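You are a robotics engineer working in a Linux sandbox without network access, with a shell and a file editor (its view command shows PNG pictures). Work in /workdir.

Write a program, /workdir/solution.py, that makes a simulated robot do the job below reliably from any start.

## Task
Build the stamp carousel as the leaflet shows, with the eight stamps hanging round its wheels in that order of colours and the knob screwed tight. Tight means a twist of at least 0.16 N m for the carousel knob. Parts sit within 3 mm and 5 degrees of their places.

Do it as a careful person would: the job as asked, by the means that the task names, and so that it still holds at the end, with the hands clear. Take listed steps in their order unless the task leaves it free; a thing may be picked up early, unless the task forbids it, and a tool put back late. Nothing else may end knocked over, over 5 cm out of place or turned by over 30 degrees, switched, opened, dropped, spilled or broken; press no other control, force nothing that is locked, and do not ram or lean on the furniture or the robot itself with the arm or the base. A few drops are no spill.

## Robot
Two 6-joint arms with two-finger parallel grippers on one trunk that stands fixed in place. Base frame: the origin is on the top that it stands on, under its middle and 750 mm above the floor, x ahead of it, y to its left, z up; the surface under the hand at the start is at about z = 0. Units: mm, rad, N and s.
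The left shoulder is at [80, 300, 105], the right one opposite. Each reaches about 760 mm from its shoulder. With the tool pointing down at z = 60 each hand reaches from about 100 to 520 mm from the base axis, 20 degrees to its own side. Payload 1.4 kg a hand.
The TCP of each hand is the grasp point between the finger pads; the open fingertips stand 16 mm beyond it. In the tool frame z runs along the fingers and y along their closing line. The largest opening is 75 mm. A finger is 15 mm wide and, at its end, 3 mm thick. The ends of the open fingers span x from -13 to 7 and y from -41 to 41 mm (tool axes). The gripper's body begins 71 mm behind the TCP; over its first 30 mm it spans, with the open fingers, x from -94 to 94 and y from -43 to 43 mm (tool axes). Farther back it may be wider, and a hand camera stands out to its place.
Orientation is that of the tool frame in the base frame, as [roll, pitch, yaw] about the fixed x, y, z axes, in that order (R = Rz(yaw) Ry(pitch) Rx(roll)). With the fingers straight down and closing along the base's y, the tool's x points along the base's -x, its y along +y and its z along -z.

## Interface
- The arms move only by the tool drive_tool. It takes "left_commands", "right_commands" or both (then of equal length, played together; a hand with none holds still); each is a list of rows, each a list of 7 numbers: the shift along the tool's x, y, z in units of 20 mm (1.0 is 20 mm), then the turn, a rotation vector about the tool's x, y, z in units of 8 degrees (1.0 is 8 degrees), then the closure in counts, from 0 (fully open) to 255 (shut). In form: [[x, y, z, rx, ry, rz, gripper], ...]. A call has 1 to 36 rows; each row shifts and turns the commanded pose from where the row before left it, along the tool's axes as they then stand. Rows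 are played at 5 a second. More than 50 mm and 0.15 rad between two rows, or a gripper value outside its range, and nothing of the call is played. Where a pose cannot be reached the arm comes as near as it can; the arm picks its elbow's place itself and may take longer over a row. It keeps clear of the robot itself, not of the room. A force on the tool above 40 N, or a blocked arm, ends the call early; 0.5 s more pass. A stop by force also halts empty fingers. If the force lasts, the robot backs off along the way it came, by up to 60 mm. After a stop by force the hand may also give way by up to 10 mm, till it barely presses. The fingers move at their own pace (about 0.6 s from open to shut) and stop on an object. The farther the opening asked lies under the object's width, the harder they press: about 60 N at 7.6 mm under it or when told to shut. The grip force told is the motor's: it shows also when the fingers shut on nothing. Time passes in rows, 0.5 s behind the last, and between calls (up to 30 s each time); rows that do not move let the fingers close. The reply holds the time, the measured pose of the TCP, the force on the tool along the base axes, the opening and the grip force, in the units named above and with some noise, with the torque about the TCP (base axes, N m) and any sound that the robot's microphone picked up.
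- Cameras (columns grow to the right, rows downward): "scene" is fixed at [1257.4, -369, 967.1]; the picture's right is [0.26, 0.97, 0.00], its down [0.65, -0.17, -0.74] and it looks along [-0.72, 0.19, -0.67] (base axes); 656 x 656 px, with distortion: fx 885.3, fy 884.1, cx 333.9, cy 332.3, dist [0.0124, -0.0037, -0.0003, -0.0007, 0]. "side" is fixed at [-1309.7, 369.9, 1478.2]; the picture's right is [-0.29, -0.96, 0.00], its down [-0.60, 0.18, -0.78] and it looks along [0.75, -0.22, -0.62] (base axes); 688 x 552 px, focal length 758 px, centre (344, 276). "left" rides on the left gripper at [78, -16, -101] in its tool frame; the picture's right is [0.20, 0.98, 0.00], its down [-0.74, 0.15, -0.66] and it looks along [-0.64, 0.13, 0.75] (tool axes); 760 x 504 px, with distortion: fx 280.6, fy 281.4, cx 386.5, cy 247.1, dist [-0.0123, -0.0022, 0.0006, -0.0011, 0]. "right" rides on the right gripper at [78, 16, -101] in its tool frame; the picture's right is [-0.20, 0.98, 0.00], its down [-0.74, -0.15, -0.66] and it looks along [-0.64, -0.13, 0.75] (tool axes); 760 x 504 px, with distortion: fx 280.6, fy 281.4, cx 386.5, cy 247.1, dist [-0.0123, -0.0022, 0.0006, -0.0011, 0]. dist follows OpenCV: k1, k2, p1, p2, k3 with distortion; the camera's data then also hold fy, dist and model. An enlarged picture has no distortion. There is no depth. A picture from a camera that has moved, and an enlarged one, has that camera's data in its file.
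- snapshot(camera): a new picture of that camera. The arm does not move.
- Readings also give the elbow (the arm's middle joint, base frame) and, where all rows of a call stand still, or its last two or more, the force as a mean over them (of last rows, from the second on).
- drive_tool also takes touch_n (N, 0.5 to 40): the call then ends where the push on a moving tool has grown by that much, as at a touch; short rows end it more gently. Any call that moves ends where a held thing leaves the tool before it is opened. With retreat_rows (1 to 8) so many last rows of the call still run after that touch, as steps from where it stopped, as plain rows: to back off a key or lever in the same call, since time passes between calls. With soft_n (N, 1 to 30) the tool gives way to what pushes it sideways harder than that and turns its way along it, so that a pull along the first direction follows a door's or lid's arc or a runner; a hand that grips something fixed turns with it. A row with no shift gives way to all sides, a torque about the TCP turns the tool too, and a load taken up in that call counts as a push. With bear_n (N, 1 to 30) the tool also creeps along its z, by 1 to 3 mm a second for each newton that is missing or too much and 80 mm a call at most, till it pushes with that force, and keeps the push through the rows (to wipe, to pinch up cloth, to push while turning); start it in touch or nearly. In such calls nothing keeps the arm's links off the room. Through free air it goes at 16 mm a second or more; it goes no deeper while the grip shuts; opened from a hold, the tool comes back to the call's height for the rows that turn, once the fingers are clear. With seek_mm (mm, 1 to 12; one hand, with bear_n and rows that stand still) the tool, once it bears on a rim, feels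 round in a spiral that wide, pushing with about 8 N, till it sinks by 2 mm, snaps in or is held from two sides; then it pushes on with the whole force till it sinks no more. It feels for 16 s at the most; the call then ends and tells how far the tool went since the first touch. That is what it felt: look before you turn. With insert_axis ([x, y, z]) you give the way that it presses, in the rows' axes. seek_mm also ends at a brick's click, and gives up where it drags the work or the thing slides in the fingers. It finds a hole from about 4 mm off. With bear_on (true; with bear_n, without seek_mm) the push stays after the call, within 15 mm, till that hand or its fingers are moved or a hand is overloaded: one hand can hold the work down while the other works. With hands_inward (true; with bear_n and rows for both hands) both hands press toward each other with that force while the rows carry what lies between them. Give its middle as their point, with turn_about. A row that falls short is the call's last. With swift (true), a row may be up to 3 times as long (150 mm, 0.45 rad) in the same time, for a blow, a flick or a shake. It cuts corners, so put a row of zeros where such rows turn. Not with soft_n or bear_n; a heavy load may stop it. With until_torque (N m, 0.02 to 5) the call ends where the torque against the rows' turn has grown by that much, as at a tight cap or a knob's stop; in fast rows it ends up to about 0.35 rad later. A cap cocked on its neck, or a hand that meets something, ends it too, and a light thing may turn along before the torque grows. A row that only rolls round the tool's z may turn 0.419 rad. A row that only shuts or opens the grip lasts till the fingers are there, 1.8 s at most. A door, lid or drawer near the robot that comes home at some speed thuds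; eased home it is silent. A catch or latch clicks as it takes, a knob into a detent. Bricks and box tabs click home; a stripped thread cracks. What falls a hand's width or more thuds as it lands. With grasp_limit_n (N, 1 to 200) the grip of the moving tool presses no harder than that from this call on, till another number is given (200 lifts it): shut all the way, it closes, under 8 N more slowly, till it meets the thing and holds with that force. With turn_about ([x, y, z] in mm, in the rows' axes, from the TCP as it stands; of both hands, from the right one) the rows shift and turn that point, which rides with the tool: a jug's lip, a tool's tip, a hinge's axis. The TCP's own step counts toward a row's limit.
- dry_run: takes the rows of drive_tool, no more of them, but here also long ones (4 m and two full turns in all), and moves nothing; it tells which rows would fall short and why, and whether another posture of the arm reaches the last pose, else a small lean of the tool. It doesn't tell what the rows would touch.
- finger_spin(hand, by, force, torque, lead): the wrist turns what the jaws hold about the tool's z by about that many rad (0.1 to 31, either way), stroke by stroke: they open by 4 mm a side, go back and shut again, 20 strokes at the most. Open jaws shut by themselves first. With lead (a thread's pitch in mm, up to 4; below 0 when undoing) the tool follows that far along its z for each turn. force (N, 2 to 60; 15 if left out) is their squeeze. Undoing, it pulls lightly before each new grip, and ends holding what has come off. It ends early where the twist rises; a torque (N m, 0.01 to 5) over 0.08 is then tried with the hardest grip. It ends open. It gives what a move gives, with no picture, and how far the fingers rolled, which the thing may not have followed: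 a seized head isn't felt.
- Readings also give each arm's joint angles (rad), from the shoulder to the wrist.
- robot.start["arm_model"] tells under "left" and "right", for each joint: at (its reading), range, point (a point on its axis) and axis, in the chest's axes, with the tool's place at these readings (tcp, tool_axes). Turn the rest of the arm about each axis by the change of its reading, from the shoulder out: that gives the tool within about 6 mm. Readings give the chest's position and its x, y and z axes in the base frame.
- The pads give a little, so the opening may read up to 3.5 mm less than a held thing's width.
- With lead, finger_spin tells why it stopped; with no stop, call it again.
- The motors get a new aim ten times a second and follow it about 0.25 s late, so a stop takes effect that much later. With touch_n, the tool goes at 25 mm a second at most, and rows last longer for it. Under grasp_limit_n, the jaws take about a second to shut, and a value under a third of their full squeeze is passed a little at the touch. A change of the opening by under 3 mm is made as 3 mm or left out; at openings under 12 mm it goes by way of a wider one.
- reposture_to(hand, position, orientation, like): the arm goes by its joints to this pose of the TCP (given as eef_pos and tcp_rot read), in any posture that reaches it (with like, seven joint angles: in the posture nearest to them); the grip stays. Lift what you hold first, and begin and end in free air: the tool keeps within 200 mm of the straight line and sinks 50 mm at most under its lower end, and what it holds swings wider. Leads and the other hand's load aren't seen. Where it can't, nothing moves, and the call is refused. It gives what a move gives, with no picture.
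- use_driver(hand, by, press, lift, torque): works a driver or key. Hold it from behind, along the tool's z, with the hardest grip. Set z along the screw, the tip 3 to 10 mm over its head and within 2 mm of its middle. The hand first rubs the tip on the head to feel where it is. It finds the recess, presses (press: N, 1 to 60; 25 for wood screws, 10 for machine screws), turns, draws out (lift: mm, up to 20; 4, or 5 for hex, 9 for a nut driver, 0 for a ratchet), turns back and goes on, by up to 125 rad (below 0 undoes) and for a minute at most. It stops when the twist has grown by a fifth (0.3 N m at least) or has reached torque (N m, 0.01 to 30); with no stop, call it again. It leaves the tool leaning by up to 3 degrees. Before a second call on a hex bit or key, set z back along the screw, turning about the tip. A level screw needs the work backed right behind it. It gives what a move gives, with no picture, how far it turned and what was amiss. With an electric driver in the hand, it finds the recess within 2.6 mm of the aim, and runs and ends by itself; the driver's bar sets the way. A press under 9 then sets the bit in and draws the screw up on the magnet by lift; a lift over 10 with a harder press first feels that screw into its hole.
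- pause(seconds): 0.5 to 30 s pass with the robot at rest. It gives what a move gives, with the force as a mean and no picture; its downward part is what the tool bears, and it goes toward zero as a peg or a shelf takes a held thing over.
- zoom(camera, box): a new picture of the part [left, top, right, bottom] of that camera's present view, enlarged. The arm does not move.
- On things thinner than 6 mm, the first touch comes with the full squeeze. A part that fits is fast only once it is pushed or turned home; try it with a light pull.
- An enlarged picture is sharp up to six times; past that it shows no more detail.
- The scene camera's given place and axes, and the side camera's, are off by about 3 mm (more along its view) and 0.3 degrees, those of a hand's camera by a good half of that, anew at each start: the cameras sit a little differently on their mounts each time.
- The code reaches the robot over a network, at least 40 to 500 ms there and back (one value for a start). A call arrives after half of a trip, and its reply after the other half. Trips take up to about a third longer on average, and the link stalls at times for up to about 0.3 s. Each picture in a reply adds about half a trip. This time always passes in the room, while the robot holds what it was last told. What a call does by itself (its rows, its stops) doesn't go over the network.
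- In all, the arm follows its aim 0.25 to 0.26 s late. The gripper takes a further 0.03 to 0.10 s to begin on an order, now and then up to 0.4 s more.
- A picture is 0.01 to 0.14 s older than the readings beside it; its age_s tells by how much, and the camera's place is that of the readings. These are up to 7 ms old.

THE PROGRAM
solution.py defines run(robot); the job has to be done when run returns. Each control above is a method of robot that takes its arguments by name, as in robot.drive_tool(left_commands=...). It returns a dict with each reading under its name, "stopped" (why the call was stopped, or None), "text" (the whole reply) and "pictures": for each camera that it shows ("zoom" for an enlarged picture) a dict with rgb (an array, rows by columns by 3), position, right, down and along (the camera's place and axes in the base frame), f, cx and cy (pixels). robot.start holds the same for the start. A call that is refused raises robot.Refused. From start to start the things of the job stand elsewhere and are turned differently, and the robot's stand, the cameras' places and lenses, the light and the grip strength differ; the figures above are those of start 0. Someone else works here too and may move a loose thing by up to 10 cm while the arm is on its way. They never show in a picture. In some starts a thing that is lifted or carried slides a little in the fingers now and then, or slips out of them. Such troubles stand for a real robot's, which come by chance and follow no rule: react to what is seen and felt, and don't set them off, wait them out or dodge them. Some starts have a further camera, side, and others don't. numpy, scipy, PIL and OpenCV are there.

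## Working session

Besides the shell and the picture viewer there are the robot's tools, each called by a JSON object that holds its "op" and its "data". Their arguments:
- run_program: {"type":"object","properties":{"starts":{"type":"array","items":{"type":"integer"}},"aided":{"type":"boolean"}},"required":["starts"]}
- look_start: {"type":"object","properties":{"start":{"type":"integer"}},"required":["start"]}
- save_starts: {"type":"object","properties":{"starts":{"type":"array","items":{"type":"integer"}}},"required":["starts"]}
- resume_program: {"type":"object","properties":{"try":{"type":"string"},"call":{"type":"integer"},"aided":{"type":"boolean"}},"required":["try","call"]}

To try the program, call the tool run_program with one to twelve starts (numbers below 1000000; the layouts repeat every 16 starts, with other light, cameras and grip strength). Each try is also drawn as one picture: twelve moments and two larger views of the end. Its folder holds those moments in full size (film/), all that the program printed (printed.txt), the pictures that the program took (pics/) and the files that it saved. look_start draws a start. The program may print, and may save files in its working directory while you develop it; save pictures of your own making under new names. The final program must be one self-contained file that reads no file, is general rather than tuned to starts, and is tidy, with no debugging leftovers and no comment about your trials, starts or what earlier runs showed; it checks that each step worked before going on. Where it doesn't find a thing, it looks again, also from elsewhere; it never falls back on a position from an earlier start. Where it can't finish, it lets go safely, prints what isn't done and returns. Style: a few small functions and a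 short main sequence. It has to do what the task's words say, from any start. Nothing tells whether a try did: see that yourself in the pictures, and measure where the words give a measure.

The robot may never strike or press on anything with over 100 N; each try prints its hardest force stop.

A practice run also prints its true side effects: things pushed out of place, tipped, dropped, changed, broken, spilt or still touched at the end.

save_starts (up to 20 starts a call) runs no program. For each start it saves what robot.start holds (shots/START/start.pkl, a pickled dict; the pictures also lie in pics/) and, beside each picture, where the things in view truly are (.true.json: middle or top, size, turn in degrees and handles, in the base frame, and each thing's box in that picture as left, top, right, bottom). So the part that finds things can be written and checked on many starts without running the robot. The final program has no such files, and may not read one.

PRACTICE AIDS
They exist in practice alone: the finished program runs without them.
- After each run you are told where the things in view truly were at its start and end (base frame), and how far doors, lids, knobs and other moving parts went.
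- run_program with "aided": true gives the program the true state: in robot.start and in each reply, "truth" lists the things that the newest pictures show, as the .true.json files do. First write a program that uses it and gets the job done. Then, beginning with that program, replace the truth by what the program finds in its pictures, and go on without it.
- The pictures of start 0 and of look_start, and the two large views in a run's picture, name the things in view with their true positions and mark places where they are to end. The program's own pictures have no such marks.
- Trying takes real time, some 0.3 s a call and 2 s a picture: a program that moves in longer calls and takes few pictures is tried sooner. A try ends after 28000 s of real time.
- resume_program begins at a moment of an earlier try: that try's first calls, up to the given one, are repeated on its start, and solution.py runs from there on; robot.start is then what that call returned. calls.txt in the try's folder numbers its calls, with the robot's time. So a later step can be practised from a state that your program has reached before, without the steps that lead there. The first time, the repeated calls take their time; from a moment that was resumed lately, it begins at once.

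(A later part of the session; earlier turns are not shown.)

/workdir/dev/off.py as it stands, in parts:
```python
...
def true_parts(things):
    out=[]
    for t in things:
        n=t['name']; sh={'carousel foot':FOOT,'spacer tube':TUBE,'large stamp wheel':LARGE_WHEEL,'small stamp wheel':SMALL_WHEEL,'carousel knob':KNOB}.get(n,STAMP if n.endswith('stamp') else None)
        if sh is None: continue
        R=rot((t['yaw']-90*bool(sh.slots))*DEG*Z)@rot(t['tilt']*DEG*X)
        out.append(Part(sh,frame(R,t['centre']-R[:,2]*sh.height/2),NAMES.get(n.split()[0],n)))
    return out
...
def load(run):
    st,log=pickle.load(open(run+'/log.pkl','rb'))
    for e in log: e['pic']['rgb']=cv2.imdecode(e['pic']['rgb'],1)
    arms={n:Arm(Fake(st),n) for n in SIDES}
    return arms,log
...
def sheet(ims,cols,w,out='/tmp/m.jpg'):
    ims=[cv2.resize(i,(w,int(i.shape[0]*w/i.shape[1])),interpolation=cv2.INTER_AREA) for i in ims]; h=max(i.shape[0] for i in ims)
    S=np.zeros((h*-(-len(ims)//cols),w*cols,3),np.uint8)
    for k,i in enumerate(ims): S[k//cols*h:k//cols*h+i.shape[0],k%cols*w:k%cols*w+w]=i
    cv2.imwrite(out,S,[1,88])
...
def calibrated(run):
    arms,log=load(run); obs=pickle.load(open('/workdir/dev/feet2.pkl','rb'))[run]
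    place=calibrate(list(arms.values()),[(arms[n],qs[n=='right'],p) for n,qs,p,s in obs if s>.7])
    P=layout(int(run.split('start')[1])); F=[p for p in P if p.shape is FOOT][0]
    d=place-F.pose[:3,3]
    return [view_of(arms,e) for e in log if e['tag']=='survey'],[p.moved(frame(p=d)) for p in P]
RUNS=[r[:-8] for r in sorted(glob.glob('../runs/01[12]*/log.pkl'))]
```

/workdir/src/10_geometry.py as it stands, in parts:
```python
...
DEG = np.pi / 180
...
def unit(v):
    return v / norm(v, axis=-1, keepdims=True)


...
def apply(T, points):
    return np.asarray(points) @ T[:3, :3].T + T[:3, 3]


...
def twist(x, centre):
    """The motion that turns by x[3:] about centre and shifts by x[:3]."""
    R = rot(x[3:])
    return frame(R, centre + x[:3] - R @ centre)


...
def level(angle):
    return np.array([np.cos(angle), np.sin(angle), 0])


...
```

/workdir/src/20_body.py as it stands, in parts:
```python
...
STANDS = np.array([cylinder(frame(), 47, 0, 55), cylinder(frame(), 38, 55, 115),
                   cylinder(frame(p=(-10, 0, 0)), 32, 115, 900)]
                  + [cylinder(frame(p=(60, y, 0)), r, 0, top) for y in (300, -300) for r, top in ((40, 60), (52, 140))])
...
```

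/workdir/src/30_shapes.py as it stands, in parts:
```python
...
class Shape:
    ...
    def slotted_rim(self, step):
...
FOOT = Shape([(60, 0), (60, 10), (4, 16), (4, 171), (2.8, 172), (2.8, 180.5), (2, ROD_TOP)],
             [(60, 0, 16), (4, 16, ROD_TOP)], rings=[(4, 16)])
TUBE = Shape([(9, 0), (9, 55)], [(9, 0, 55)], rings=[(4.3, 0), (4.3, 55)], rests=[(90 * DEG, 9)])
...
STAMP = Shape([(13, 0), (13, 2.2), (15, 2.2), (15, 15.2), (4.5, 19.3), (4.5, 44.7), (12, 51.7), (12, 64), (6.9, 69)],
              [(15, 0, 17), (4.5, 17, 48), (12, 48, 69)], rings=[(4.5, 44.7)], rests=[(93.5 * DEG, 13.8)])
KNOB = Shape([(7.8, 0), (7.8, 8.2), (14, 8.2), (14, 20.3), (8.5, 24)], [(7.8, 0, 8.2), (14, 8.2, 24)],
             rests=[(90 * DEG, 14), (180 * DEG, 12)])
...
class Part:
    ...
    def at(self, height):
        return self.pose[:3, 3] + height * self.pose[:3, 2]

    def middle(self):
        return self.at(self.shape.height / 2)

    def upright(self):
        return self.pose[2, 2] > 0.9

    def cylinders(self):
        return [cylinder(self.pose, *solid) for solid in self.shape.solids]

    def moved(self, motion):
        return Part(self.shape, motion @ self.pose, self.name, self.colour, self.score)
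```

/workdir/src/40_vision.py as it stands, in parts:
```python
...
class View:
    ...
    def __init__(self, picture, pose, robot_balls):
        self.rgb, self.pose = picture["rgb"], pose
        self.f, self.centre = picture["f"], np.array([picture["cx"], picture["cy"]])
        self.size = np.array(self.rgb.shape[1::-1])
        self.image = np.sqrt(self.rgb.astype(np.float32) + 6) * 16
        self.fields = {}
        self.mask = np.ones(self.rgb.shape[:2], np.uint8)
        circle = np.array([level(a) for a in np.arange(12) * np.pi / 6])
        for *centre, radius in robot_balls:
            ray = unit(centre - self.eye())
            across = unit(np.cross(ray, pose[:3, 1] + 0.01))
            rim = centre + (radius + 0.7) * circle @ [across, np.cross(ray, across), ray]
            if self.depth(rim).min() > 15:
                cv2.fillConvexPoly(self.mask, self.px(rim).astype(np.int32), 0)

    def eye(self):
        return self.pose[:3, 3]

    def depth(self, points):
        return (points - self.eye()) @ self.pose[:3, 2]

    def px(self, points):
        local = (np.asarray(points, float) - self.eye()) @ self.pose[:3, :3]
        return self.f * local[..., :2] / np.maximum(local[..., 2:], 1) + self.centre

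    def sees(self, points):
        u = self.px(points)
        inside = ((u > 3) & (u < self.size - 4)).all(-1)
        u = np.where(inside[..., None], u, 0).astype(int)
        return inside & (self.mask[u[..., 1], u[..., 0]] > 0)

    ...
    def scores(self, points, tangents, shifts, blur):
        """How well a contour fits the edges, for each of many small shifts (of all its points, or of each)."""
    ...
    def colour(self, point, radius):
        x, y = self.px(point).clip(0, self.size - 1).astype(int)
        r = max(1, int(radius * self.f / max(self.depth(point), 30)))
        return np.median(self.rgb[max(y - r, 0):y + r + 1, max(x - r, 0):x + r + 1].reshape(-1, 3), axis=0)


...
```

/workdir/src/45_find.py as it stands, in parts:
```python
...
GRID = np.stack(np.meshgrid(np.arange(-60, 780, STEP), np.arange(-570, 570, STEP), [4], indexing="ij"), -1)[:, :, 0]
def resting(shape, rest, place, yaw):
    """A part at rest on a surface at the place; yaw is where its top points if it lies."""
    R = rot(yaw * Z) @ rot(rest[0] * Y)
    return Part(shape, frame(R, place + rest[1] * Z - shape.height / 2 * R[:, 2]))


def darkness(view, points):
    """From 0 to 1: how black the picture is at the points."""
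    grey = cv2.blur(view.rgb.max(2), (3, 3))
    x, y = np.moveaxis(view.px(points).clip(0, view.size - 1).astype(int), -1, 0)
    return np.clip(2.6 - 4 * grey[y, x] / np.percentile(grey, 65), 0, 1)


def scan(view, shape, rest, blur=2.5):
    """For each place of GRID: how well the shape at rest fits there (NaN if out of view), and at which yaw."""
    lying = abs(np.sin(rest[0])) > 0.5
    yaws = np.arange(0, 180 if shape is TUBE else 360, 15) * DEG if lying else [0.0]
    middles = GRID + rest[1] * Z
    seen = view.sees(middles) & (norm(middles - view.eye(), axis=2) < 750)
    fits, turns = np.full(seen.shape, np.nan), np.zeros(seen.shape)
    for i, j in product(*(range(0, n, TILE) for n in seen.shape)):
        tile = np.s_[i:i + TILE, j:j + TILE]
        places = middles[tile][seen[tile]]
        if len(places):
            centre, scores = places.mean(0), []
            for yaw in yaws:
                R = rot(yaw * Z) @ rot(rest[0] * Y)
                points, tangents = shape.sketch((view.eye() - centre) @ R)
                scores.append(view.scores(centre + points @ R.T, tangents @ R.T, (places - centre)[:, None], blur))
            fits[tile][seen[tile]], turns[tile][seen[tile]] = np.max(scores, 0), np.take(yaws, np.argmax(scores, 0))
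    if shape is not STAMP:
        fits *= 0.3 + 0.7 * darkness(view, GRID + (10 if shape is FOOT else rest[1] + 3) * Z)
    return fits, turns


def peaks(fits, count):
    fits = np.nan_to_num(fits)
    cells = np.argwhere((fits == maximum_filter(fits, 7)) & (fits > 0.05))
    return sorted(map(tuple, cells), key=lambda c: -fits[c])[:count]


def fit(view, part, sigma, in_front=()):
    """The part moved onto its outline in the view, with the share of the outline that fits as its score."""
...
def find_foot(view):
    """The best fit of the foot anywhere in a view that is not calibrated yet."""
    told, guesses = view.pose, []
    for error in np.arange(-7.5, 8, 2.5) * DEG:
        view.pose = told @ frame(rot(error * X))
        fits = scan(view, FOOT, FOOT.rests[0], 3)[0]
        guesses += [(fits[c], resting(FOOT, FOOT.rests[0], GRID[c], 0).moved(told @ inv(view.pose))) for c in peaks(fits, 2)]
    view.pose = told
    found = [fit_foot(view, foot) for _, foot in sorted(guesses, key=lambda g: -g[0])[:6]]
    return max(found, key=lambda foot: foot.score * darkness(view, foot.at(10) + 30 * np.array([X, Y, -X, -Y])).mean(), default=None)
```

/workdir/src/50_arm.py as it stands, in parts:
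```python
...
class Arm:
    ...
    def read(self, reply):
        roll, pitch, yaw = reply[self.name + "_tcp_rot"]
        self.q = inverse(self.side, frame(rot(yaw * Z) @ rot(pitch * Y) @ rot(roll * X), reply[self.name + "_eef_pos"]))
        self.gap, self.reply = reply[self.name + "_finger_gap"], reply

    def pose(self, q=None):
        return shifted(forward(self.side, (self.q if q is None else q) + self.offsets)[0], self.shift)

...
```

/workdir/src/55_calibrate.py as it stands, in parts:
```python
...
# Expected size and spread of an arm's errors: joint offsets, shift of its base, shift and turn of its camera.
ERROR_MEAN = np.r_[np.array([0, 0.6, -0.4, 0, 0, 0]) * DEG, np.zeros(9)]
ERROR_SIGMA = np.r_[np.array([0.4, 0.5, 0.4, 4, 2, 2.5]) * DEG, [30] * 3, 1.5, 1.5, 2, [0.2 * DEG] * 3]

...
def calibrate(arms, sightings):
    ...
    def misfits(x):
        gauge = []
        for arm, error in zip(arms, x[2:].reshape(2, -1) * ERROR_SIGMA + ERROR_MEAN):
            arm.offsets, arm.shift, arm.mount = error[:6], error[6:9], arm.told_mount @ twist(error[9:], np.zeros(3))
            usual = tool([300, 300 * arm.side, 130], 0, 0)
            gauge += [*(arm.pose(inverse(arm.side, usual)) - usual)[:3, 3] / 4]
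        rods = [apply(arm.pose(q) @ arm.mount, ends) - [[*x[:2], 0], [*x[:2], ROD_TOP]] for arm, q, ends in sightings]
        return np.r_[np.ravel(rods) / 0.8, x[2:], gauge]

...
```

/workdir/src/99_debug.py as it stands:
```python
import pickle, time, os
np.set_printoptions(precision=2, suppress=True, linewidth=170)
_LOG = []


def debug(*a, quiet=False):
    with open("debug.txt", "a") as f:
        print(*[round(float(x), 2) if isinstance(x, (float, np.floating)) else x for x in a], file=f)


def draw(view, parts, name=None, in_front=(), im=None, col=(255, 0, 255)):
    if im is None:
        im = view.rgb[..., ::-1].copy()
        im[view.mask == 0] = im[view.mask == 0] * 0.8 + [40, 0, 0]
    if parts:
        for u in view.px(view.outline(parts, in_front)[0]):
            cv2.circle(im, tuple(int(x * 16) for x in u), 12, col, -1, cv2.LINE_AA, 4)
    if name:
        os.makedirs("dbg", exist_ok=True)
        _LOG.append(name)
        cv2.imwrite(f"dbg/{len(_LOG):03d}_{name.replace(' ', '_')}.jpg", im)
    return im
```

```bash
cd /workdir && sed -i 's|np.ravel(rods) / 0.8|np.ravel(rods) / 1.5|; s|\[30\] \* 3, 1.5, 1.5, 2,|[30] * 3, 1.2, 1.2, 1.5,|; s|np.array(\[0, 0.6, -0.4, 0, 0, 0\])|np.array([0, 0.3, -0.2, 0, 0, 0])|' src/55_calibrate.py && cd dev && cat > t8.py <<'E'
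from off import *
from scipy.ndimage import gaussian_filter
out={}
for run in RUNS[int(sys.argv[1])::2]:
    views,P=calibrated(run); t=time.time(); M={}
    for name in ('STAMP','TUBE','KNOB','LARGE_WHEEL','SMALL_WHEEL'):
        sh=globals()[name]
        for i,rest in enumerate(sh.rests):
            t=time.time(); M[name,i]=np.array([scan(v,sh,rest) for v in views],np.float16); print(name,i,round(time.time()-t,1),end=' ')
    print(flush=True)
    pickle.dump(M,open('/tmp/maps_'+run[8:]+'.pkl','wb'))
E
(timeout 560 python3 t8.py 0 > /tmp/o0 2>&1 &) ; timeout 560 python3 t8.py 1; sleep 5; cat /tmp/o0
```

```text
STAMP 0 1.4 STAMP 1 6.7 TUBE 0 0.7 TUBE 1 3.5 KNOB 0 0.7 KNOB 1 6.4 KNOB 2 0.8 LARGE_WHEEL 0 0.8 SMALL_WHEEL 0 0.8 
STAMP 0 1.7 STAMP 1 7.2 TUBE 0 0.9 TUBE 1 3.7 KNOB 0 0.8 KNOB 1 5.7 KNOB 2 0.8 LARGE_WHEEL 0 0.8 SMALL_WHEEL 0 0.8 
STAMP 0 1.2 STAMP 1 6.5 TUBE 0 0.7 TUBE 1 3.4 KNOB 0 0.7 KNOB 1 5.8 KNOB 2 0.7 LARGE_WHEEL 0 0.8 SMALL_WHEEL 0 0.8 
STAMP 0 1.2 STAMP 1 6.6 TUBE 0 0.8 TUBE 1 3.4 KNOB 0 0.6 KNOB 1 5.6 KNOB 2 0.9 LARGE_WHEEL 0 0.7 SMALL_WHEEL 0 0.7 
STAMP 0 1.1 STAMP 1 6.4 TUBE 0 0.7 TUBE 1 3.3 KNOB 0 0.7 KNOB 1 5.2 KNOB 2 0.7 LARGE_WHEEL 0 0.8 SMALL_WHEEL 0 0.8 
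STAMP 0 1.4 STAMP 1 7.4 TUBE 0 0.8 TUBE 1 3.9 KNOB 0 0.9 KNOB 1 6.6 KNOB 2 0.7 LARGE_WHEEL 0 0.8 SMALL_WHEEL 0 0.9 
STAMP 0 1.5 STAMP 1 6.6 TUBE 0 0.7 TUBE 1 3.4 KNOB 0 0.6 KNOB 1 4.9 KNOB 2 0.6 LARGE_WHEEL 0 0.7 SMALL_WHEEL 0 0.7 
STAMP 0 1.2 STAMP 1 6.3 TUBE 0 0.8 TUBE 1 3.5 KNOB 0 0.7 KNOB 1 5.4 KNOB 2 0.7 LARGE_WHEEL 0 0.8 SMALL_WHEEL 0 0.8 
STAMP 0 1.3 STAMP 1 6.6 TUBE 0 0.7 TUBE 1 3.6 KNOB 0 0.7 KNOB 1 5.0 KNOB 2 0.7 LARGE_WHEEL 0 0.7 SMALL_WHEEL 0 0.7 
STAMP 0 1.2 STAMP 1 6.3 TUBE 0 0.8 TUBE 1 3.1 KNOB 0 0.6 KNOB 1 5.2 KNOB 2 0.7 LARGE_WHEEL 0 0.7 SMALL_WHEEL 0 0.7 
```

```bash
cd /workdir/dev && cat > t9.py <<'E'
from off import *
for run in RUNS:
    views,P=calibrated(run); M=pickle.load(open('/tmp/maps_'+run[8:]+'.pkl','rb')); print(run[8:])
    for (name,i),m in M.items():
        sh=globals()[name]; T=[p for p in P if p.shape is sh and abs(p.pose[2,2]-np.cos(sh.rests[i][0]))<.3]
        if not T: continue
        fits=np.nan_to_num(m[:,0].astype(float)); d=np.sort(maximum_filter(fits,(1,3,3)),0); F=cv2.GaussianBlur((d[-1]+d[-2])/2,(0,0),1)
        pk=peaks(F,30); hit=[min(norm(p.middle()[:2]-GRID[c][:2]) for p in T)<12 for c in pk]
        print('  ',name,i,len(T),' '.join(f"{'*' if h else ''}{F[c]*100:.0f}" for c,h in list(zip(pk,hit))[:max([k for k,h in enumerate(hit) if h]+[0])+3]))
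E
timeout 560 python3 t9.py
```

```text
011_start0
   STAMP 0 7 *75 *71 *67 *64 *61 *59 *57 37 35
   STAMP 1 1 56 53 *50 47 47
   TUBE 0 2 *92 *87 45 43
   KNOB 0 1 *98 85 79
   LARGE_WHEEL 0 1 *66 44 40
   SMALL_WHEEL 0 1 *68 40 37
012_start1178
   STAMP 0 7 *71 *70 *70 *68 *65 *65 *65 47 43
   STAMP 1 1 49 48 48 46 46 46 *45 45 45
   TUBE 0 2 *85 *81 43 42
   KNOB 0 1 *88 87 84
   LARGE_WHEEL 0 1 *63 37 33
   SMALL_WHEEL 0 1 *68 36 34
012_start1404
   STAMP 0 7 *68 *65 *63 *58 *57 *49 *47 41 37
   STAMP 1 1 60 *54 52 51
   TUBE 0 2 *72 *55 42 41
   KNOB 0 1 93 *90 87 70
   LARGE_WHEEL 0 1 *64 35 35
   SMALL_WHEEL 0 1 *66 46 45
012_start161
   STAMP 0 7 *68 *65 *65 *62 *57 *54 *53 35 34
   STAMP 1 1 *62 52 50
   TUBE 0 2 *81 *70 43 39
   KNOB 0 1 81 *80 78 69
   LARGE_WHEEL 0 1 *63 37 36
   SMALL_WHEEL 0 1 *72 36 33
012_start1630
   STAMP 0 6 *73 *65 *65 *62 *61 *50 48 41
   STAMP 1 2 *62 57 *55 50 49
   TUBE 0 2 *91 *87 51 47
   KNOB 0 1 *94 90 81
   LARGE_WHEEL 0 1 *72 40 40
   SMALL_WHEEL 0 1 *78 41 36
012_start1743
   STAMP 0 7 *78 *72 *70 *69 *66 *60 *58 41 40
   STAMP 1 1 57 *55 51 50
   TUBE 0 2 *94 *56 47 44
   KNOB 0 1 104 *96 89 75
   LARGE_WHEEL 0 1 *64 40 35
   SMALL_WHEEL 0 1 *75 43 32
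012_start274
   STAMP 0 8 *71 *69 *69 *66 *66 *65 *64 *62 47 45
   TUBE 0 1 *63 50 46
   TUBE 1 1 *80 54 53
   KNOB 0 1 104 *101 96 88
   LARGE_WHEEL 0 1 *76 39 33
   SMALL_WHEEL 0 1 *81 43 35
012_start726
   STAMP 0 8 *70 *70 *62 *62 *61 *59 *59 *53 45 42
   TUBE 0 2 *94 *76 57 42
   KNOB 2 1 90 75 70
   LARGE_WHEEL 0 1 *71 40 33
   SMALL_WHEEL 0 1 *70 42 35
012_start839
   STAMP 0 7 *73 *68 *67 *67 *63 *60 *53 36 36
   STAMP 1 1 *63 51 51
   TUBE 0 2 *87 *87 45 39
   KNOB 0 1 98 *91 88 69
   LARGE_WHEEL 0 1 *62 38 36
   SMALL_WHEEL 0 1 *64 45 45
012_start952
   STAMP 0 7 *69 *68 *65 *62 *60 *55 *55 41 39
   STAMP 1 1 54 *52 49 49
   TUBE 0 2 *83 *57 44 44
   KNOB 0 1 87 83 82
   LARGE_WHEEL 0 1 *65 36 35
   SMALL_WHEEL 0 1 *75 40 33
```

```bash
cd /workdir && python3 - <<'E'
s=open('src/40_vision.py').read()
old=s[s.index("        circle = np.array([level(a) for a in np.arange(12)"):s.index("    def eye(self):")]
new='''        self.cover([[*ball[:3], *unit(ball[:3] - self.eye()), ball[3] + 0.7, 0] for ball in robot_balls])

    def cover(self, cylinders):
        """Leaves out what lies inside the outlines of these cylinders."""
        circle = np.array([level(a) for a in np.arange(12) * np.pi / 6])
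        for *values, radius, half in cylinders:
            centre, axis = np.reshape(values, (2, 3))
            across = unit(np.cross(axis, self.pose[:3, 1] + 0.01))
            rim = centre + radius * circle @ [across, np.cross(axis, across), axis]
            ends = np.vstack([rim - half * axis, rim + half * axis])
            if self.depth(ends).min() > 15:
                cv2.fillConvexPoly(self.mask, cv2.convexHull(self.px(ends).astype(np.int32)), 0)
        self.fields = {}

'''
s=s.replace(old,new).replace("        self.fields = {}\n        self.mask","        self.mask")
open('src/40_vision.py','w').write(s)
s=open('src/45_find.py').read()
s+='''

def looks_right(view, part):
    """From 0 to 1: whether the part is black where it has to be, or wooden if it is a stamp."""
    if part.shape is STAMP:
        red, green, blue = np.median([view.colour(part.at(h), 2) for h in (17, 23, 30, 37)], axis=0) + 1
        return np.clip((red - blue) / red * 5 - 0.5, 0.3, 1) * (1 if red > green else 0.3)
    heights = np.array([[0.3], [0.5], [0.7], [0.85]]) * part.shape.height
    return 0.3 + 0.7 * darkness(view, part.at(heights)).mean()


def confirm(views, guess):
    """Fits a guess in the views that show it best; returns the fits with their views, best first."""
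    seeing = sorted((v for v in views if v.sees(guess.middle())), key=lambda v: norm(guess.middle() - v.eye()))
    sigma = [4, 4, 4, 1e-6, 1e-6, 0.1 if abs(guess.pose[2, 2]) < 0.5 else 1e-6]
    fits = []
    for view in seeing[:4]:
        part = fit(view, turned_to_fit(view, guess) if guess.shape.slots else guess, sigma)
        part.score *= looks_right(view, part) * view.sees(part.at(np.linspace(0, part.shape.height, 5)[:, None])).mean()
        fits.append((part, view))
    return sorted(fits, key=lambda pair: -pair[0].score)


def turned_to_fit(view, wheel):
    """The wheel turned so that its slots lie on the picture's."""
    wheel = fit(view, wheel, [4, 4, 4, 1e-6, 1e-6, 1e-6])
    yaws = np.arange(0, 2 * np.pi / wheel.shape.slots, 2 * DEG)
    turned = [wheel.moved(twist(np.r_[0, 0, 0, yaw * wheel.pose[:3, 2]], wheel.at(0))) for yaw in yaws]
    points, tangents = wheel.shape.slotted_rim(1.5)
    return max(turned, key=lambda w: view.scores(apply(w.pose, points), tangents @ w.pose[:3, :3].T, np.zeros((1, 1, 3)), 1.5))


def guesses(views, shape, rest, count):
    """The likeliest places of a shape at this rest, as two views agree on them."""
    fits, turns = np.nan_to_num(np.array([scan(view, shape, rest) for view in views])).swapaxes(0, 1)
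    agreed = cv2.GaussianBlur(np.sort(maximum_filter(fits, (1, 3, 3)), 0)[-2:].mean(0), (0, 0), 1)
    return [resting(shape, rest, GRID[i, j], turns[fits[:, i, j].argmax(), i, j]) for i, j in peaks(agreed, count)]
'''
open('src/45_find.py','w').write(s)
E
cd dev && cat > t10.py <<'E'
from off import *
for run in RUNS[int(sys.argv[1])::2]:
    views,P=calibrated(run); print(run[8:]); t=time.time()
    for v in views: v.cover(STANDS); v.cover([p for p in P if p.shape is FOOT][0].cylinders())
    for name,i in (('LARGE_WHEEL',0),('SMALL_WHEEL',0),('STAMP',0),('TUBE',0),('STAMP',1),('TUBE',1),('KNOB',0),('KNOB',2),('KNOB',1)):
        sh=globals()[name]; T=[p for p in P if p.shape is sh and abs(p.pose[2,2]-np.cos(sh.rests[i][0]))<.3]
        if not T and (name,i)!=('KNOB',0): continue
        s=''
        for g in guesses(views,sh,sh.rests[i],len(T)+3):
            f=confirm(views,g)
            if not f: continue
            d=min([norm(p.middle()-f[0][0].middle()) for p in T]+[99])
            s+=f" {'*%.0f:'%d if d<14 else ''}"+'/'.join(f"{p.score*100:.0f}" for p,v in f[:2])
            if d<14:
                for p,v in f:
                    if p.score>.4: v.cover(np.array(p.cylinders())+[0,0,0,0,0,0,1,1])
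        print('  ',name,i,len(T),s,flush=True)
E
(timeout 560 python3 t10.py 0 > /tmp/o0 2>&1 &) ; timeout 560 python3 t10.py 1; sleep 5; cat /tmp/o0
```

```text
012_start1178
   LARGE_WHEEL 0 1  *5:94/92 32/30 27/23 16/14
   SMALL_WHEEL 0 1  *4:95/88 37/32 34/29 23/21
   STAMP 0 7  *4:96/93 *3:92/90 *12:51/51 *10:85/85 *4:93/85 *9:96/93 *8:87/77 66/29 52/18 75/29
   TUBE 0 2  *7:100/100 *9:93/90 43/36 54/41 48/36
   STAMP 1 1  34/30 44/40 47/43 52/35
   KNOB 0 1  *4:100/100 92/65 91/52 45/37
012_start161
   LARGE_WHEEL 0 1  *2:92/87 34/33 27/17 32/24
   SMALL_WHEEL 0 1  *5:96/94 27/24 31/30 33/30
   STAMP 0 7  *7:96/92 *8:96/93 *5:96/93 *8:91/83 *5:92/87 *4:92/89 *6:86/61 9/8 38/24 29/19
   TUBE 0 2  *6:100/100 *9:100/98 50/42 52/21 34/32
   STAMP 1 1  *6:88/87 3/3 9/8 10/2
   KNOB 0 1  *5:100/100 59/45 35/34 36/22
012_start1743
   LARGE_WHEEL 0 1  *6:95/80 35/26 21/18 27/18
   SMALL_WHEEL 0 1  *5:97/92 28/25 24 21/15
   STAMP 0 7  *9:90/84 *7:93/88 *7:92/85 *6:92/92 *7:97/81 *6:91/78 *6:97/88 36/29 31/22 29/12
   TUBE 0 2  *7:57/56 *3:88/37 43/41 38/35 47/40
   STAMP 1 1  37/23 *6:51/49 10/4 36/33
   KNOB 0 1  *6:100/97 100/65 71/39 40/34
012_start726
   LARGE_WHEEL 0 1  *3:93/91 27/18 28/27 25/21
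   SMALL_WHEEL 0 1  *5:95/95 25/24 18/14 25/22
   STAMP 0 8  *8:94/93 *8:94/74 *6:94/86 *7:92/91 *4:94/93 *5:93/93 *7:97/94 *7:78/75 3/3 34/25 25/11
   TUBE 0 2  *7:100/93 *4:93/86 50/41 49/34 41/40
   KNOB 0 0  82/73 26/1 91/34
   KNOB 2 1  *13:100/92 91/29 19/16 55/52
012_start952
   LARGE_WHEEL 0 1  *3:90/88 32/28 27/18 27/21
   SMALL_WHEEL 0 1  *5:97/95 33/27 31/29 19/17
   STAMP 0 7  *7:97/85 *3:88/86 *7:89/85 *3:82/81 *6:91/88 *7:92/90 *6:100/90 31/9 3/3 32/11
   TUBE 0 2  *5:100/100 *4:91/70 51/43 46/34 38/34
   STAMP 1 1  3/3 *9:88/85 14/4 5/5
   KNOB 0 1  71/64 73/58 90/71 61/37
011_start0
   LARGE_WHEEL 0 1  *7:98/94 34/27 26/22 29/17
   SMALL_WHEEL 0 1  *4:95/94 39/35 33/28 19/14
   STAMP 0 7  *3:93/93 *4:90/88 *4:90/88 *9:90/74 *10:99/91 *9:97/89 *4:92/90 30/28 18/1 27/23
   TUBE 0 2  *6:100/100 *6:100/100 59/38 48/34 36/34
   STAMP 1 1  34/30 *3:86/76 13/4 5/4
   KNOB 0 1  *7:97/94 52/36 64/15 43/39
012_start1404
   LARGE_WHEEL 0 1  *4:97/94 30/24 20/19 25/24
   SMALL_WHEEL 0 1  *6:98/93 37/35 31/29 32/30
   STAMP 0 7  *4:90/89 *4:91/91 *4:92/81 *8:89/88 *8:88/87 *5:90 *5:84/47 9/9 8/3 12/11
   TUBE 0 2  *10:98/95 *5:72/64 40/34 39/32 27/26
   STAMP 1 1  *5:75/73 10/10 24/19 16/14
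   KNOB 0 1  *7:97/88 57/53 49/40 55/41
012_start1630
   LARGE_WHEEL 0 1  *5:95/84 34/32 28/23 27/25
   SMALL_WHEEL 0 1  *2:96/90 39/38 38/34 23/17
   STAMP 0 6  *6:88/84 *9:92/88 *8:97/91 *5:91/73 *4:91/88 *5:93/86 31/23 47/38 21/20
   TUBE 0 2  *6:100/100 *12:85/64 43/41 52/42 63/51
   STAMP 1 2  *5:86/76 4/4 *6:83/81 49/11 6/3
   KNOB 0 1  *7:100/96 67/58 59/43 62/36
012_start274
   LARGE_WHEEL 0 1  *2:90/88 26/20 22/17 25/18
   SMALL_WHEEL 0 1  *3:93/87 30/30 35/31 22
   STAMP 0 8  *6:93/88 *7:93/91 *10:93/89 *1:92/88 *7:82/82 *5:86/82 *4:93/88 *8:88/88 3/3 26/5 27/15
   TUBE 0 1  *3:90/79 64/39 40/33 36/33
   TUBE 1 1  *4:69/59 64/42 64/51 40/36
   KNOB 0 1  *10:72/68 78/73 78/64 59/53
012_start839
   LARGE_WHEEL 0 1  *4:92/92 28/27 28/24 26/24
   SMALL_WHEEL 0 1  *5:94/94 38/27 38/37 26/23
   STAMP 0 7  *5:92/88 *5:87/82 *5:82/77 *5:91/81 *8:91/81 *4:82/82 *11:85/72 22/20 29/23 24/19
   TUBE 0 2  *9:95/85 *6:89/88 41/33 46/36 33/33
   STAMP 1 1  *7:71/70 42/21 29/28 48/7
```

```bash
cd /workdir/dev && cat >> off.py <<'E'
def crop(v,p,parts=(),size=150,w=60):
    im=draw(v,list(parts)); u=v.px(p.middle()); r=w*v.f/v.depth(p.middle()); k=size/2/r
    return cv2.warpAffine(im,np.array([[-k,0,size/2+k*u[0]],[0,-k,size/2+k*u[1]]]),(size,size))
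E
cat > t11.py <<'E'
from off import *
ims=[]
for r,sel in (('1178',lambda p:p.shape is STAMP and not p.upright()),('1743',lambda p:p.shape is TUBE or not p.upright()),('952',lambda p:p.shape is KNOB),('274',lambda p:p.shape is KNOB or not p.upright())):
    views,P=calibrated('../runs/012_start'+r)
    for v in views: v.cover(STANDS)
    for p in filter(sel,P):
        S=sorted((v for v in views if (abs(v.px(p.middle())-v.size/2)<v.size/2).all() and v.depth(p.middle())>0),key=lambda v:norm(p.middle()-v.eye()))[:5]
        print(r,p.name,p.middle(),[round(norm(p.middle()-v.eye())) for v in S])
        ims+=[crop(v,p,size=200) for v in S]+[np.zeros((200,200,3),np.uint8)]*(5-len(S))
sheet(ims,10,190)
E
timeout 560 python3 t11.py
```

```text
1178 blue [135.99 319.05  14.  ] [339, 557, 679]
1743 spacer tube [106.05  90.96  36.  ] [290, 380, 507, 595]
1743 spacer tube [ 651.05 -291.04   28.  ] [514, 547, 548, 590]
1743 orange [ 27.05 155.96  14.  ] [339, 465, 591]
952 carousel knob [ 697.39 -257.71   12.  ] [570, 591, 595, 649]
274 spacer tube [646.83 -92.62   8.  ] [571, 581, 641, 667, 691]
274 carousel knob [ 705.83 -240.62   12.  ] [568, 593, 601, 654]
```

View /tmp/m.jpg

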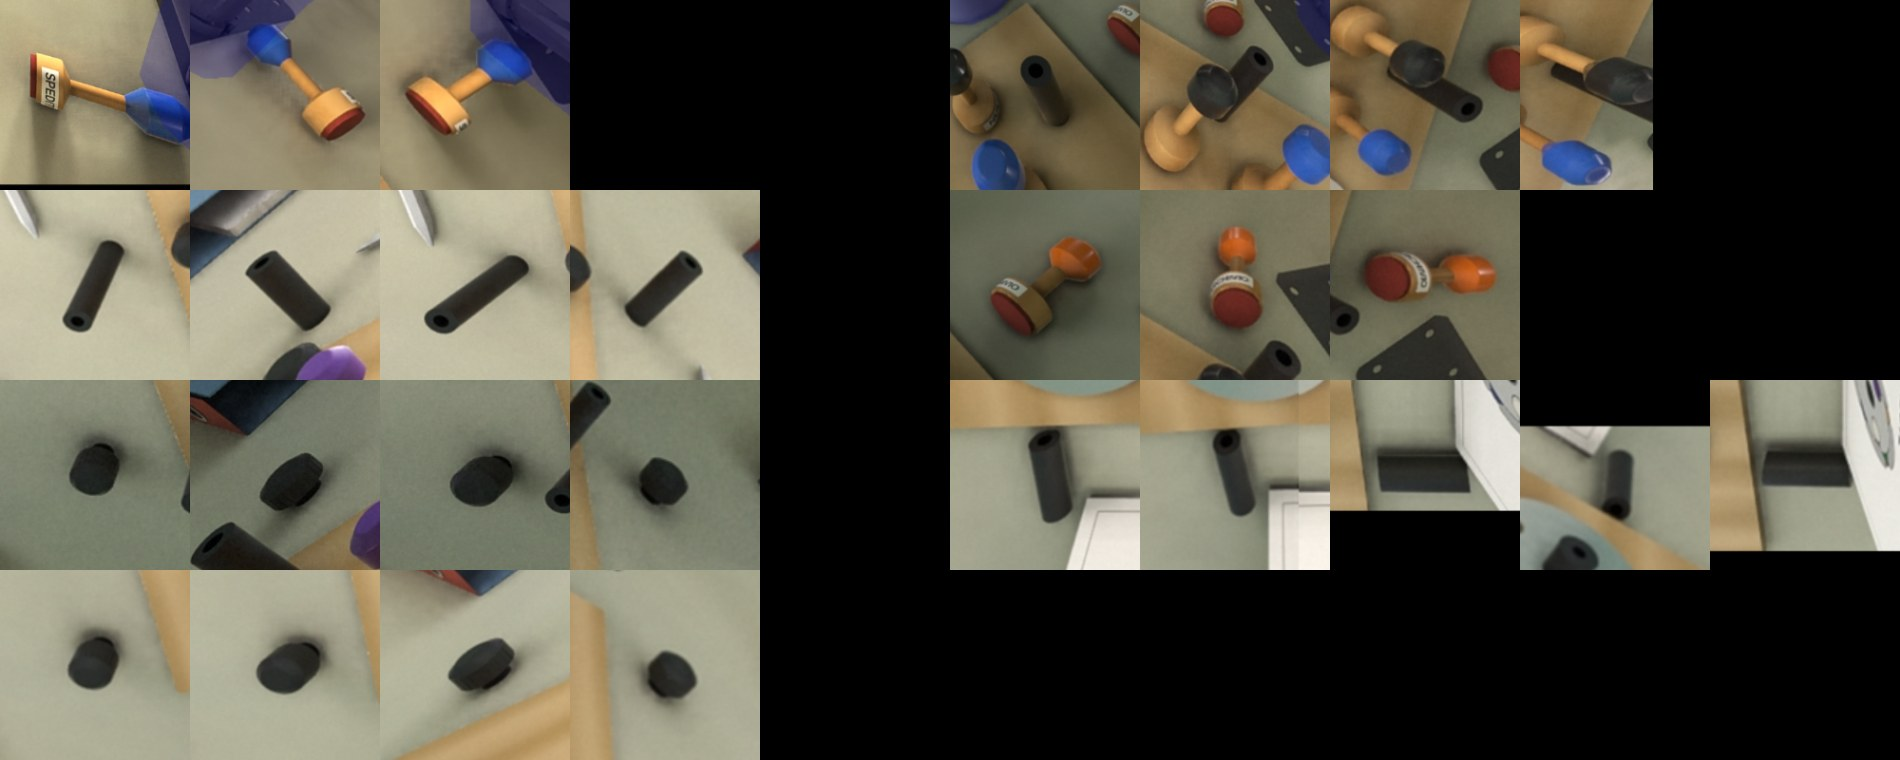

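```bash
cd /workdir && python3 - <<'E'
s=open('src/40_vision.py').read()
old=s[s.index("        self.mask = np.ones("):s.index("    def eye(self):")]
new='''        self.fields, self.tones = {}, {}
        self.mask = ~self.silhouette([[*ball[:3], *unit(ball[:3] - self.eye()), ball[3], 0] for ball in robot_balls], 0.7)

    def silhouette(self, cylinders, margin=0):
        image = np.zeros(self.rgb.shape[:2], np.uint8)
        circle = np.array([level(a) for a in np.arange(12) * np.pi / 6])
        for *values, radius, half in cylinders:
            centre, axis = np.reshape(values, (2, 3))
            across = unit(np.cross(axis, self.pose[:3, 1] + 0.01))
            rim = centre + (radius + margin) * circle @ [across, np.cross(axis, across), axis]
            ends = np.vstack([rim - (half + margin) * axis, rim + (half + margin) * axis])
            if self.depth(ends).min() > 15:
                cv2.fillConvexPoly(image, cv2.convexHull(self.px(ends).astype(np.int32)), 1)
        return image > 0

    def cover(self, cylinders):
        """Leaves what these cylinders hide out of all further searches."""
        self.mask, self.fields = self.mask & ~self.silhouette(cylinders, 1), {}

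    def tone(self, shape):
        """For each pixel, from 0 to 1: whether it is wooden (for a stamp) or black (for the other parts)."""
        if not self.tones:
            smooth = cv2.blur(self.rgb, (3, 3)).astype(np.float32) + 4
            red, green, blue = np.moveaxis(smooth, 2, 0)
            grey = smooth.max(2)
            around = cv2.dilate(cv2.resize(grey, None, fx=1 / 12, fy=1 / 12, interpolation=cv2.INTER_AREA), np.ones((15, 15)))
            around = cv2.resize(cv2.blur(around, (5, 5)), tuple(self.size))
            self.tones = {True: np.clip(5 * np.minimum(red - blue, 4 * (red - green)) / red - 0.4, 0, 1),
                          False: np.clip(2.8 - 4 * (2 * grey - smooth.min(2)) / around, 0, 1)}
        return self.tones[shape is STAMP]

    def tone_at(self, shape, points):
        x, y = np.moveaxis(self.px(points).clip(0, self.size - 1).astype(int), -1, 0)
        return self.tone(shape)[y, x]

'''
s=s.replace(old,new).replace("(self.mask[u[..., 1], u[..., 0]] > 0)","self.mask[u[..., 1], u[..., 0]]")
open('src/40_vision.py','w').write(s)
s=open('src/45_find.py').read()
s=s.replace(s[s.index("def darkness("):s.index("def scan(")],"")
s=s.replace('''    if shape is not STAMP:
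        fits *= 0.3 + 0.7 * darkness(view, GRID + (10 if shape is FOOT else rest[1] + 3) * Z)
    return fits, turns''','''    tone = view.tone_at(shape, GRID + (10 if shape is FOOT else rest[1]) * Z)
    if shape is KNOB:
        tone *= 1 - np.mean([view.tone_at(shape, middles + 32 * level(a)) for a in np.arange(8) * np.pi / 4], 0)
    return fits * (0.3 + 0.7 * maximum_filter(tone, 3)), turns''')
s=s.replace("foot.score * darkness(view, foot.at(10) + 30 * np.array([X, Y, -X, -Y])).mean()","foot.score * looks_right(view, foot)")
s=s.replace(s[s.index("def looks_right("):s.index("def confirm(")],'''def looks_right(view, part):
    """From 0 to 1: whether the part has its tone and, if that is black, stands out from what is around it."""
    solid = part.cylinders()[-1:] if part.shape.slots else part.cylinders()[:1 if part.shape is FOOT else 2]
    inside, near, far = (view.silhouette(solid, margin) & view.mask for margin in (-2, 2, 6))
    share = [view.tone(part.shape)[region].sum() / (region.sum() + 1) for region in (inside, far & ~near)]
    return np.clip(0.3 + 1.4 * share[0] if part.shape is STAMP else 0.3 + share[0] - share[1], 0.3, 1)


''')
open('src/45_find.py','w').write(s)
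s=open('src/99_debug.py').read().replace("view.mask == 0","~view.mask")
open('src/99_debug.py','w').write(s)
E
cd dev; sed -i 's/len(T)+3/len(T)+(3 if i==0 and name!="KNOB" else 5)/; s/v.cover(np.array(p.cylinders())+\[0,0,0,0,0,0,1,1\])/v.cover(p.cylinders())/' t10.py
(timeout 560 python3 t10.py 0 > /tmp/o0 2>&1 &) ; timeout 560 python3 t10.py 1 | grep -v WHEEL; sleep 8; cat /tmp/o0| grep -v WHEEL
```

```text
012_start1178
   STAMP 0 7  *4:96/93 *3:92/90 *11:91/65 *10:87/85 *4:93/85 *9:96/93 *6:91/87 66/29 52/18 75/29
   TUBE 0 2  *7:100/96 *9:93/90 17/16 26/16 12/12
   STAMP 1 1  36/34 47/43 52/35 35/20 41/26 38/16
   KNOB 0 1  *4:100/100 38/28 50/5 18/16 27/24 33/30
012_start161
   STAMP 0 7  *7:96/92 *8:96/93 *5:96/93 *8:91/83 *5:92/87 *4:92/89 *6:86/61 36/27 40/33 52/25
   TUBE 0 2  *6:100/100 *9:100/98 39/22 17/8 27/11
   STAMP 1 1  *6:88/87 33/24 46/16 33/32 21/19 35/32
   KNOB 0 1  *5:100/100 58/45 31/20 42/10 32/29 26/8
012_start1743
   STAMP 0 7  *9:90/84 *7:93/88 *7:92/85 *6:92/92 *7:97/81 *6:91/78 *6:97/88 33/29 31/22 35/30
   TUBE 0 2  *7:57/56 *3:88/30 25/19 16/15 28/9
   STAMP 1 1  47/37 *6:51/49 40/36 33/6 32/28 44/11
   KNOB 0 1  *6:100/97 26/24 38/3 26/23 32/20 36/31
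012_start726
   STAMP 0 8  *8:94/93 *8:94/74 *6:94/93 *7:92/91 *4:94/93 *5:93/93 *7:97/94 *3:92/78 34/25 25/11 31/29
   TUBE 0 2  *7:100/93 *4:93/86 22/21 15/13 28/4
   KNOB 0 0  82/73 29/23 8/0 30/9 33/23
   KNOB 2 1  *13:100/92 8/3 39/27 34/13 90/5 21/6
012_start952
   STAMP 0 7  *7:97/85 *3:88/86 *7:89/85 *3:82/81 *6:91/88 *7:92/90 *6:100/90 40/31 29/26 29/29
   TUBE 0 2  *5:100/100 *4:93/60 37/23 16/11 19/14
   STAMP 1 1  *9:88/85 14/11 57/10 32/30 56/41 15/14
   KNOB 0 1  71/64 41/22 41 41/4 20/16 29/28
011_start0
   STAMP 0 7  *3:93/93 *4:90/88 *4:90/88 *9:90/74 *10:99/91 *9:97/89 *4:92/90 40/26 18/17 28/27
   TUBE 0 2  *6:100/100 *6:100/100 44/21 18/12 26/16
   STAMP 1 1  50/39 *3:86/76 39/27 16/15 40/9 33/31
   KNOB 0 1  *7:97/94 46/28 59 45/11 37/26 52/46
012_start1404
   STAMP 0 7  *4:90/89 *4:91/91 *4:92/81 *8:89/88 *8:88/87 *5:90 *5:84/63 15/14 37/30 36/31
   TUBE 0 2  *10:98/95 *5:72/61 27/24 10/3 28/23
   STAMP 1 1  *5:75/73 38/22 57/31 48/47 24/22 31/31
   KNOB 0 1  *7:97/88 45/25 48/5 15/11 52/50 46/4
012_start1630
   STAMP 0 6  *6:88/84 *9:92/88 *8:97/91 *5:91/73 *4:91/88 *5:93/86 46/35 40/35 31/26
   TUBE 0 2  *6:100/100 *12:85/64 47/23 55/15 28/23
   STAMP 1 2  *5:86/76 42/40 *6:83/81 37/36 38/31 45/42 41/16
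   KNOB 0 1  *7:100/96 34/26 44 29/28 58/13 52/35
012_start274
   STAMP 0 8  *6:93/88 *7:93/91 *10:93/89 *1:92/88 *7:82/82 *5:86/82 *4:93/88 *8:88/88 26/23 23/23 28/14
   TUBE 0 1  *3:90/79 46/22 31/14 32/20
   TUBE 1 1  *4:67/59 18/18 30/24 25/20 30/30 30/30
   KNOB 0 1  *10:72/68 41 25/21 53/15 23/23 27/23
012_start839
   STAMP 0 7  *5:92/88 *5:87/82 *5:82/77 *5:91/81 *8:91/81 *4:82/82 *11:85/72 30/22 34/30 32/32
   TUBE 0 2  *9:95/85 *6:89/88 28/21 15/4 12/12
   STAMP 1 1  *7:71/70 42/20 35/35 48/5 44/16 32/31
   KNOB 0 1  *7:100/100 33/29 37/35 47/24 41/7 43/34
```

```bash
cd /workdir/dev && cat > t11.py <<'E'
from off import *
ims=[]
for r,sel in (('1178',lambda p:p.shape is STAMP and not p.upright()),('1743',lambda p:p.shape is TUBE or not p.upright()),('952',lambda p:p.shape is KNOB),('274',lambda p:p.shape is KNOB or not p.upright())):
    views,P=calibrated('../runs/012_start'+r)
    for v in views: v.cover(STANDS)
    for p in filter(sel,P):
        f=confirm(views,p)
        print(r,p.name,[(round(q.score,2),round(looks_right(v,q),2),(q.middle()-p.middle()).round().tolist()) for q,v in f])
        ims+=[crop(v,q,[q],size=200,w=45) for q,v in f]+[np.zeros((200,200,3),np.uint8)]*(4-len(f))
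sheet(ims,8,200)
E
timeout 560 python3 t11.py | sed 's/np.float..//g'
```

```text
1178 blue [((0.28), (0.93), [-3.0, 6.0, 12.0]), ((0.25), (0.86), [1.0, 1.0, 1.0]), ((0.22), (1.0), [-2.0, -3.0, -5.0])]
1743 spacer tube [((0.88), (1.0), [-2.0, -0.0, -1.0]), ((0.81), (1.0), [-5.0, 3.0, 3.0]), ((0.77), (1.0), [-6.0, -2.0, -0.0]), ((0.51), (1.0), [-3.0, -2.0, -1.0])]
1743 spacer tube [((1.0), (1.0), [2.0, 0.0, -2.0]), ((1.0), (1.0), [3.0, 5.0, -1.0]), ((0.98), (1.0), [1.0, 0.0, -5.0]), ((0.91), (1.0), [-1.0, -1.0, -2.0])]
1743 orange [((0.48), (1.0), [-3.0, 0.0, 1.0]), ((0.48), (1.0), [-2.0, -4.0, -4.0]), ((0.46), (1.0), [-3.0, 1.0, -4.0])]
952 carousel knob [((1.0), (1.0), [-1.0, -2.0, -3.0]), ((1.0), (1.0), [-3.0, 0.0, -7.0]), ((1.0), (1.0), [0.0, 5.0, -2.0]), ((1.0), (1.0), [-1.0, -2.0, -5.0])]
274 spacer tube [((0.68), (0.97), [-1.0, -1.0, -1.0]), ((0.65), (0.96), [-0.0, -0.0, -2.0]), ((0.64), (1.0), [-1.0, 3.0, -2.0]), ((0.58), (1.0), [1.0, -5.0, -4.0])]
274 carousel knob [((1.0), (1.0), [0.0, -1.0, -2.0]), ((1.0), (1.0), [0.0, 3.0, -2.0]), ((1.0), (1.0), [-1.0, -2.0, -4.0]), ((0.93), (1.0), [1.0, -6.0, -3.0])]
```

View /tmp/m.jpg

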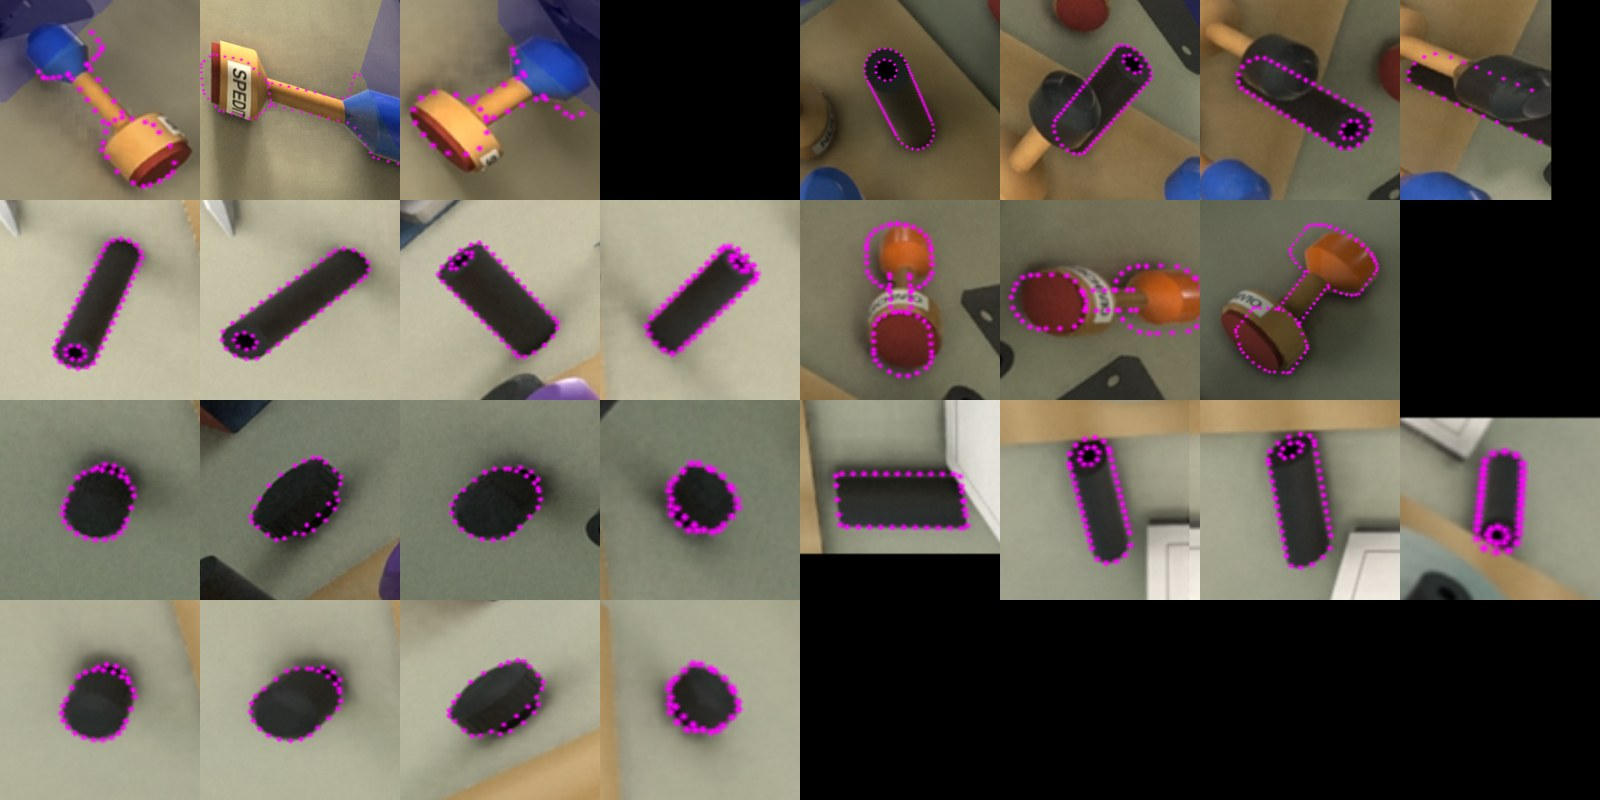

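```bash
cd /workdir/dev && sed -i "s|R=rot((t\['yaw'\]-90\*bool(sh.slots))\*DEG\*Z)@rot(t\['tilt'\]\*DEG\*X)|R=rot((t['yaw']-90*bool(sh.slots))*DEG*Z)@rot(-t['tilt']*DEG*X)|" off.py && cat > t11.py <<'E'
from off import *
ims=[]
for r,sh,i in (('1178',STAMP,1),('1743',TUBE,0),('1743',STAMP,1),('952',KNOB,0),('274',KNOB,0),('274',TUBE,1)):
    views,P=calibrated('../runs/012_start'+r)
    for v in views:
        v.cover(STANDS)
        for p in P:
            if p.shape is not sh or p.upright()!=(i==0):
                if v.sees(p.middle()): v.cover(fit(v,p,[4,4,4,1e-6,1e-6,1e-6]).cylinders())
    G=guesses(views,sh,sh.rests[i],12)
    for p in [p for p in P if p.shape is sh and p.upright()==(i==0)]:
        g=min(G,key=lambda g:norm(g.middle()-p.middle())); f=confirm(views,g)
        print(r,p.name,G.index(g),g.middle()-p.middle(),g.pose[:3,2],p.pose[:3,2],[(round(float(q.score),2),round(float(looks_right(v,q)),2)) for q,v in f])
        ims+=[crop(v,q,[q],size=200,w=45) for q,v in f]+[np.zeros((200,200,3),np.uint8)]*(4-len(f))
sheet(ims,8,200)
E
timeout 560 python3 t11.py | sed 's/np.float..//g'
```

```text
1178 blue 1 [-3.99  2.95  3.8 ] [-1.    0.   -0.06] [-0.98  0.17 -0.07] [(0.65, 1.0), (0.58, 1.0), (0.54, 1.0)]
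1743 spacer tube 3 [-6.05  3.04 -4.5 ] [0. 0. 1.] [0. 0. 1.] [(0.88, 1.0)]
1743 spacer tube 0 [-7.05  1.04  3.5 ] [0. 0. 1.] [0. 0. 1.] [(0.57, 1.0), (0.56, 1.0), (0.55, 1.0), (0.54, 1.0)]
1743 orange 0 [-3.05 -1.96  3.8 ] [ 0.86 -0.5  -0.06] [-0.82  0.57 -0.07] [(0.51, 1.0), (0.49, 1.0), (0.47, 1.0)]
952 carousel knob 0 [-17.39  -4.29   4.  ] [0. 0. 1.] [0. 0. 1.] [(0.71, 1.0), (0.64, 1.0), (0.62, 1.0), (0.62, 1.0)]
274 carousel knob 0 [-9.83 -1.38  4.  ] [0. 0. 1.] [0. 0. 1.] [(0.72, 1.0), (0.68, 1.0), (0.68, 1.0), (0.63, 1.0)]
274 spacer tube 0 [-6.83 -5.38  5.  ] [0.71 0.71 0.  ] [0.63 0.78 0.  ] [(0.67, 0.97), (0.59, 1.0), (0.55, 0.99), (0.51, 1.0)]
```

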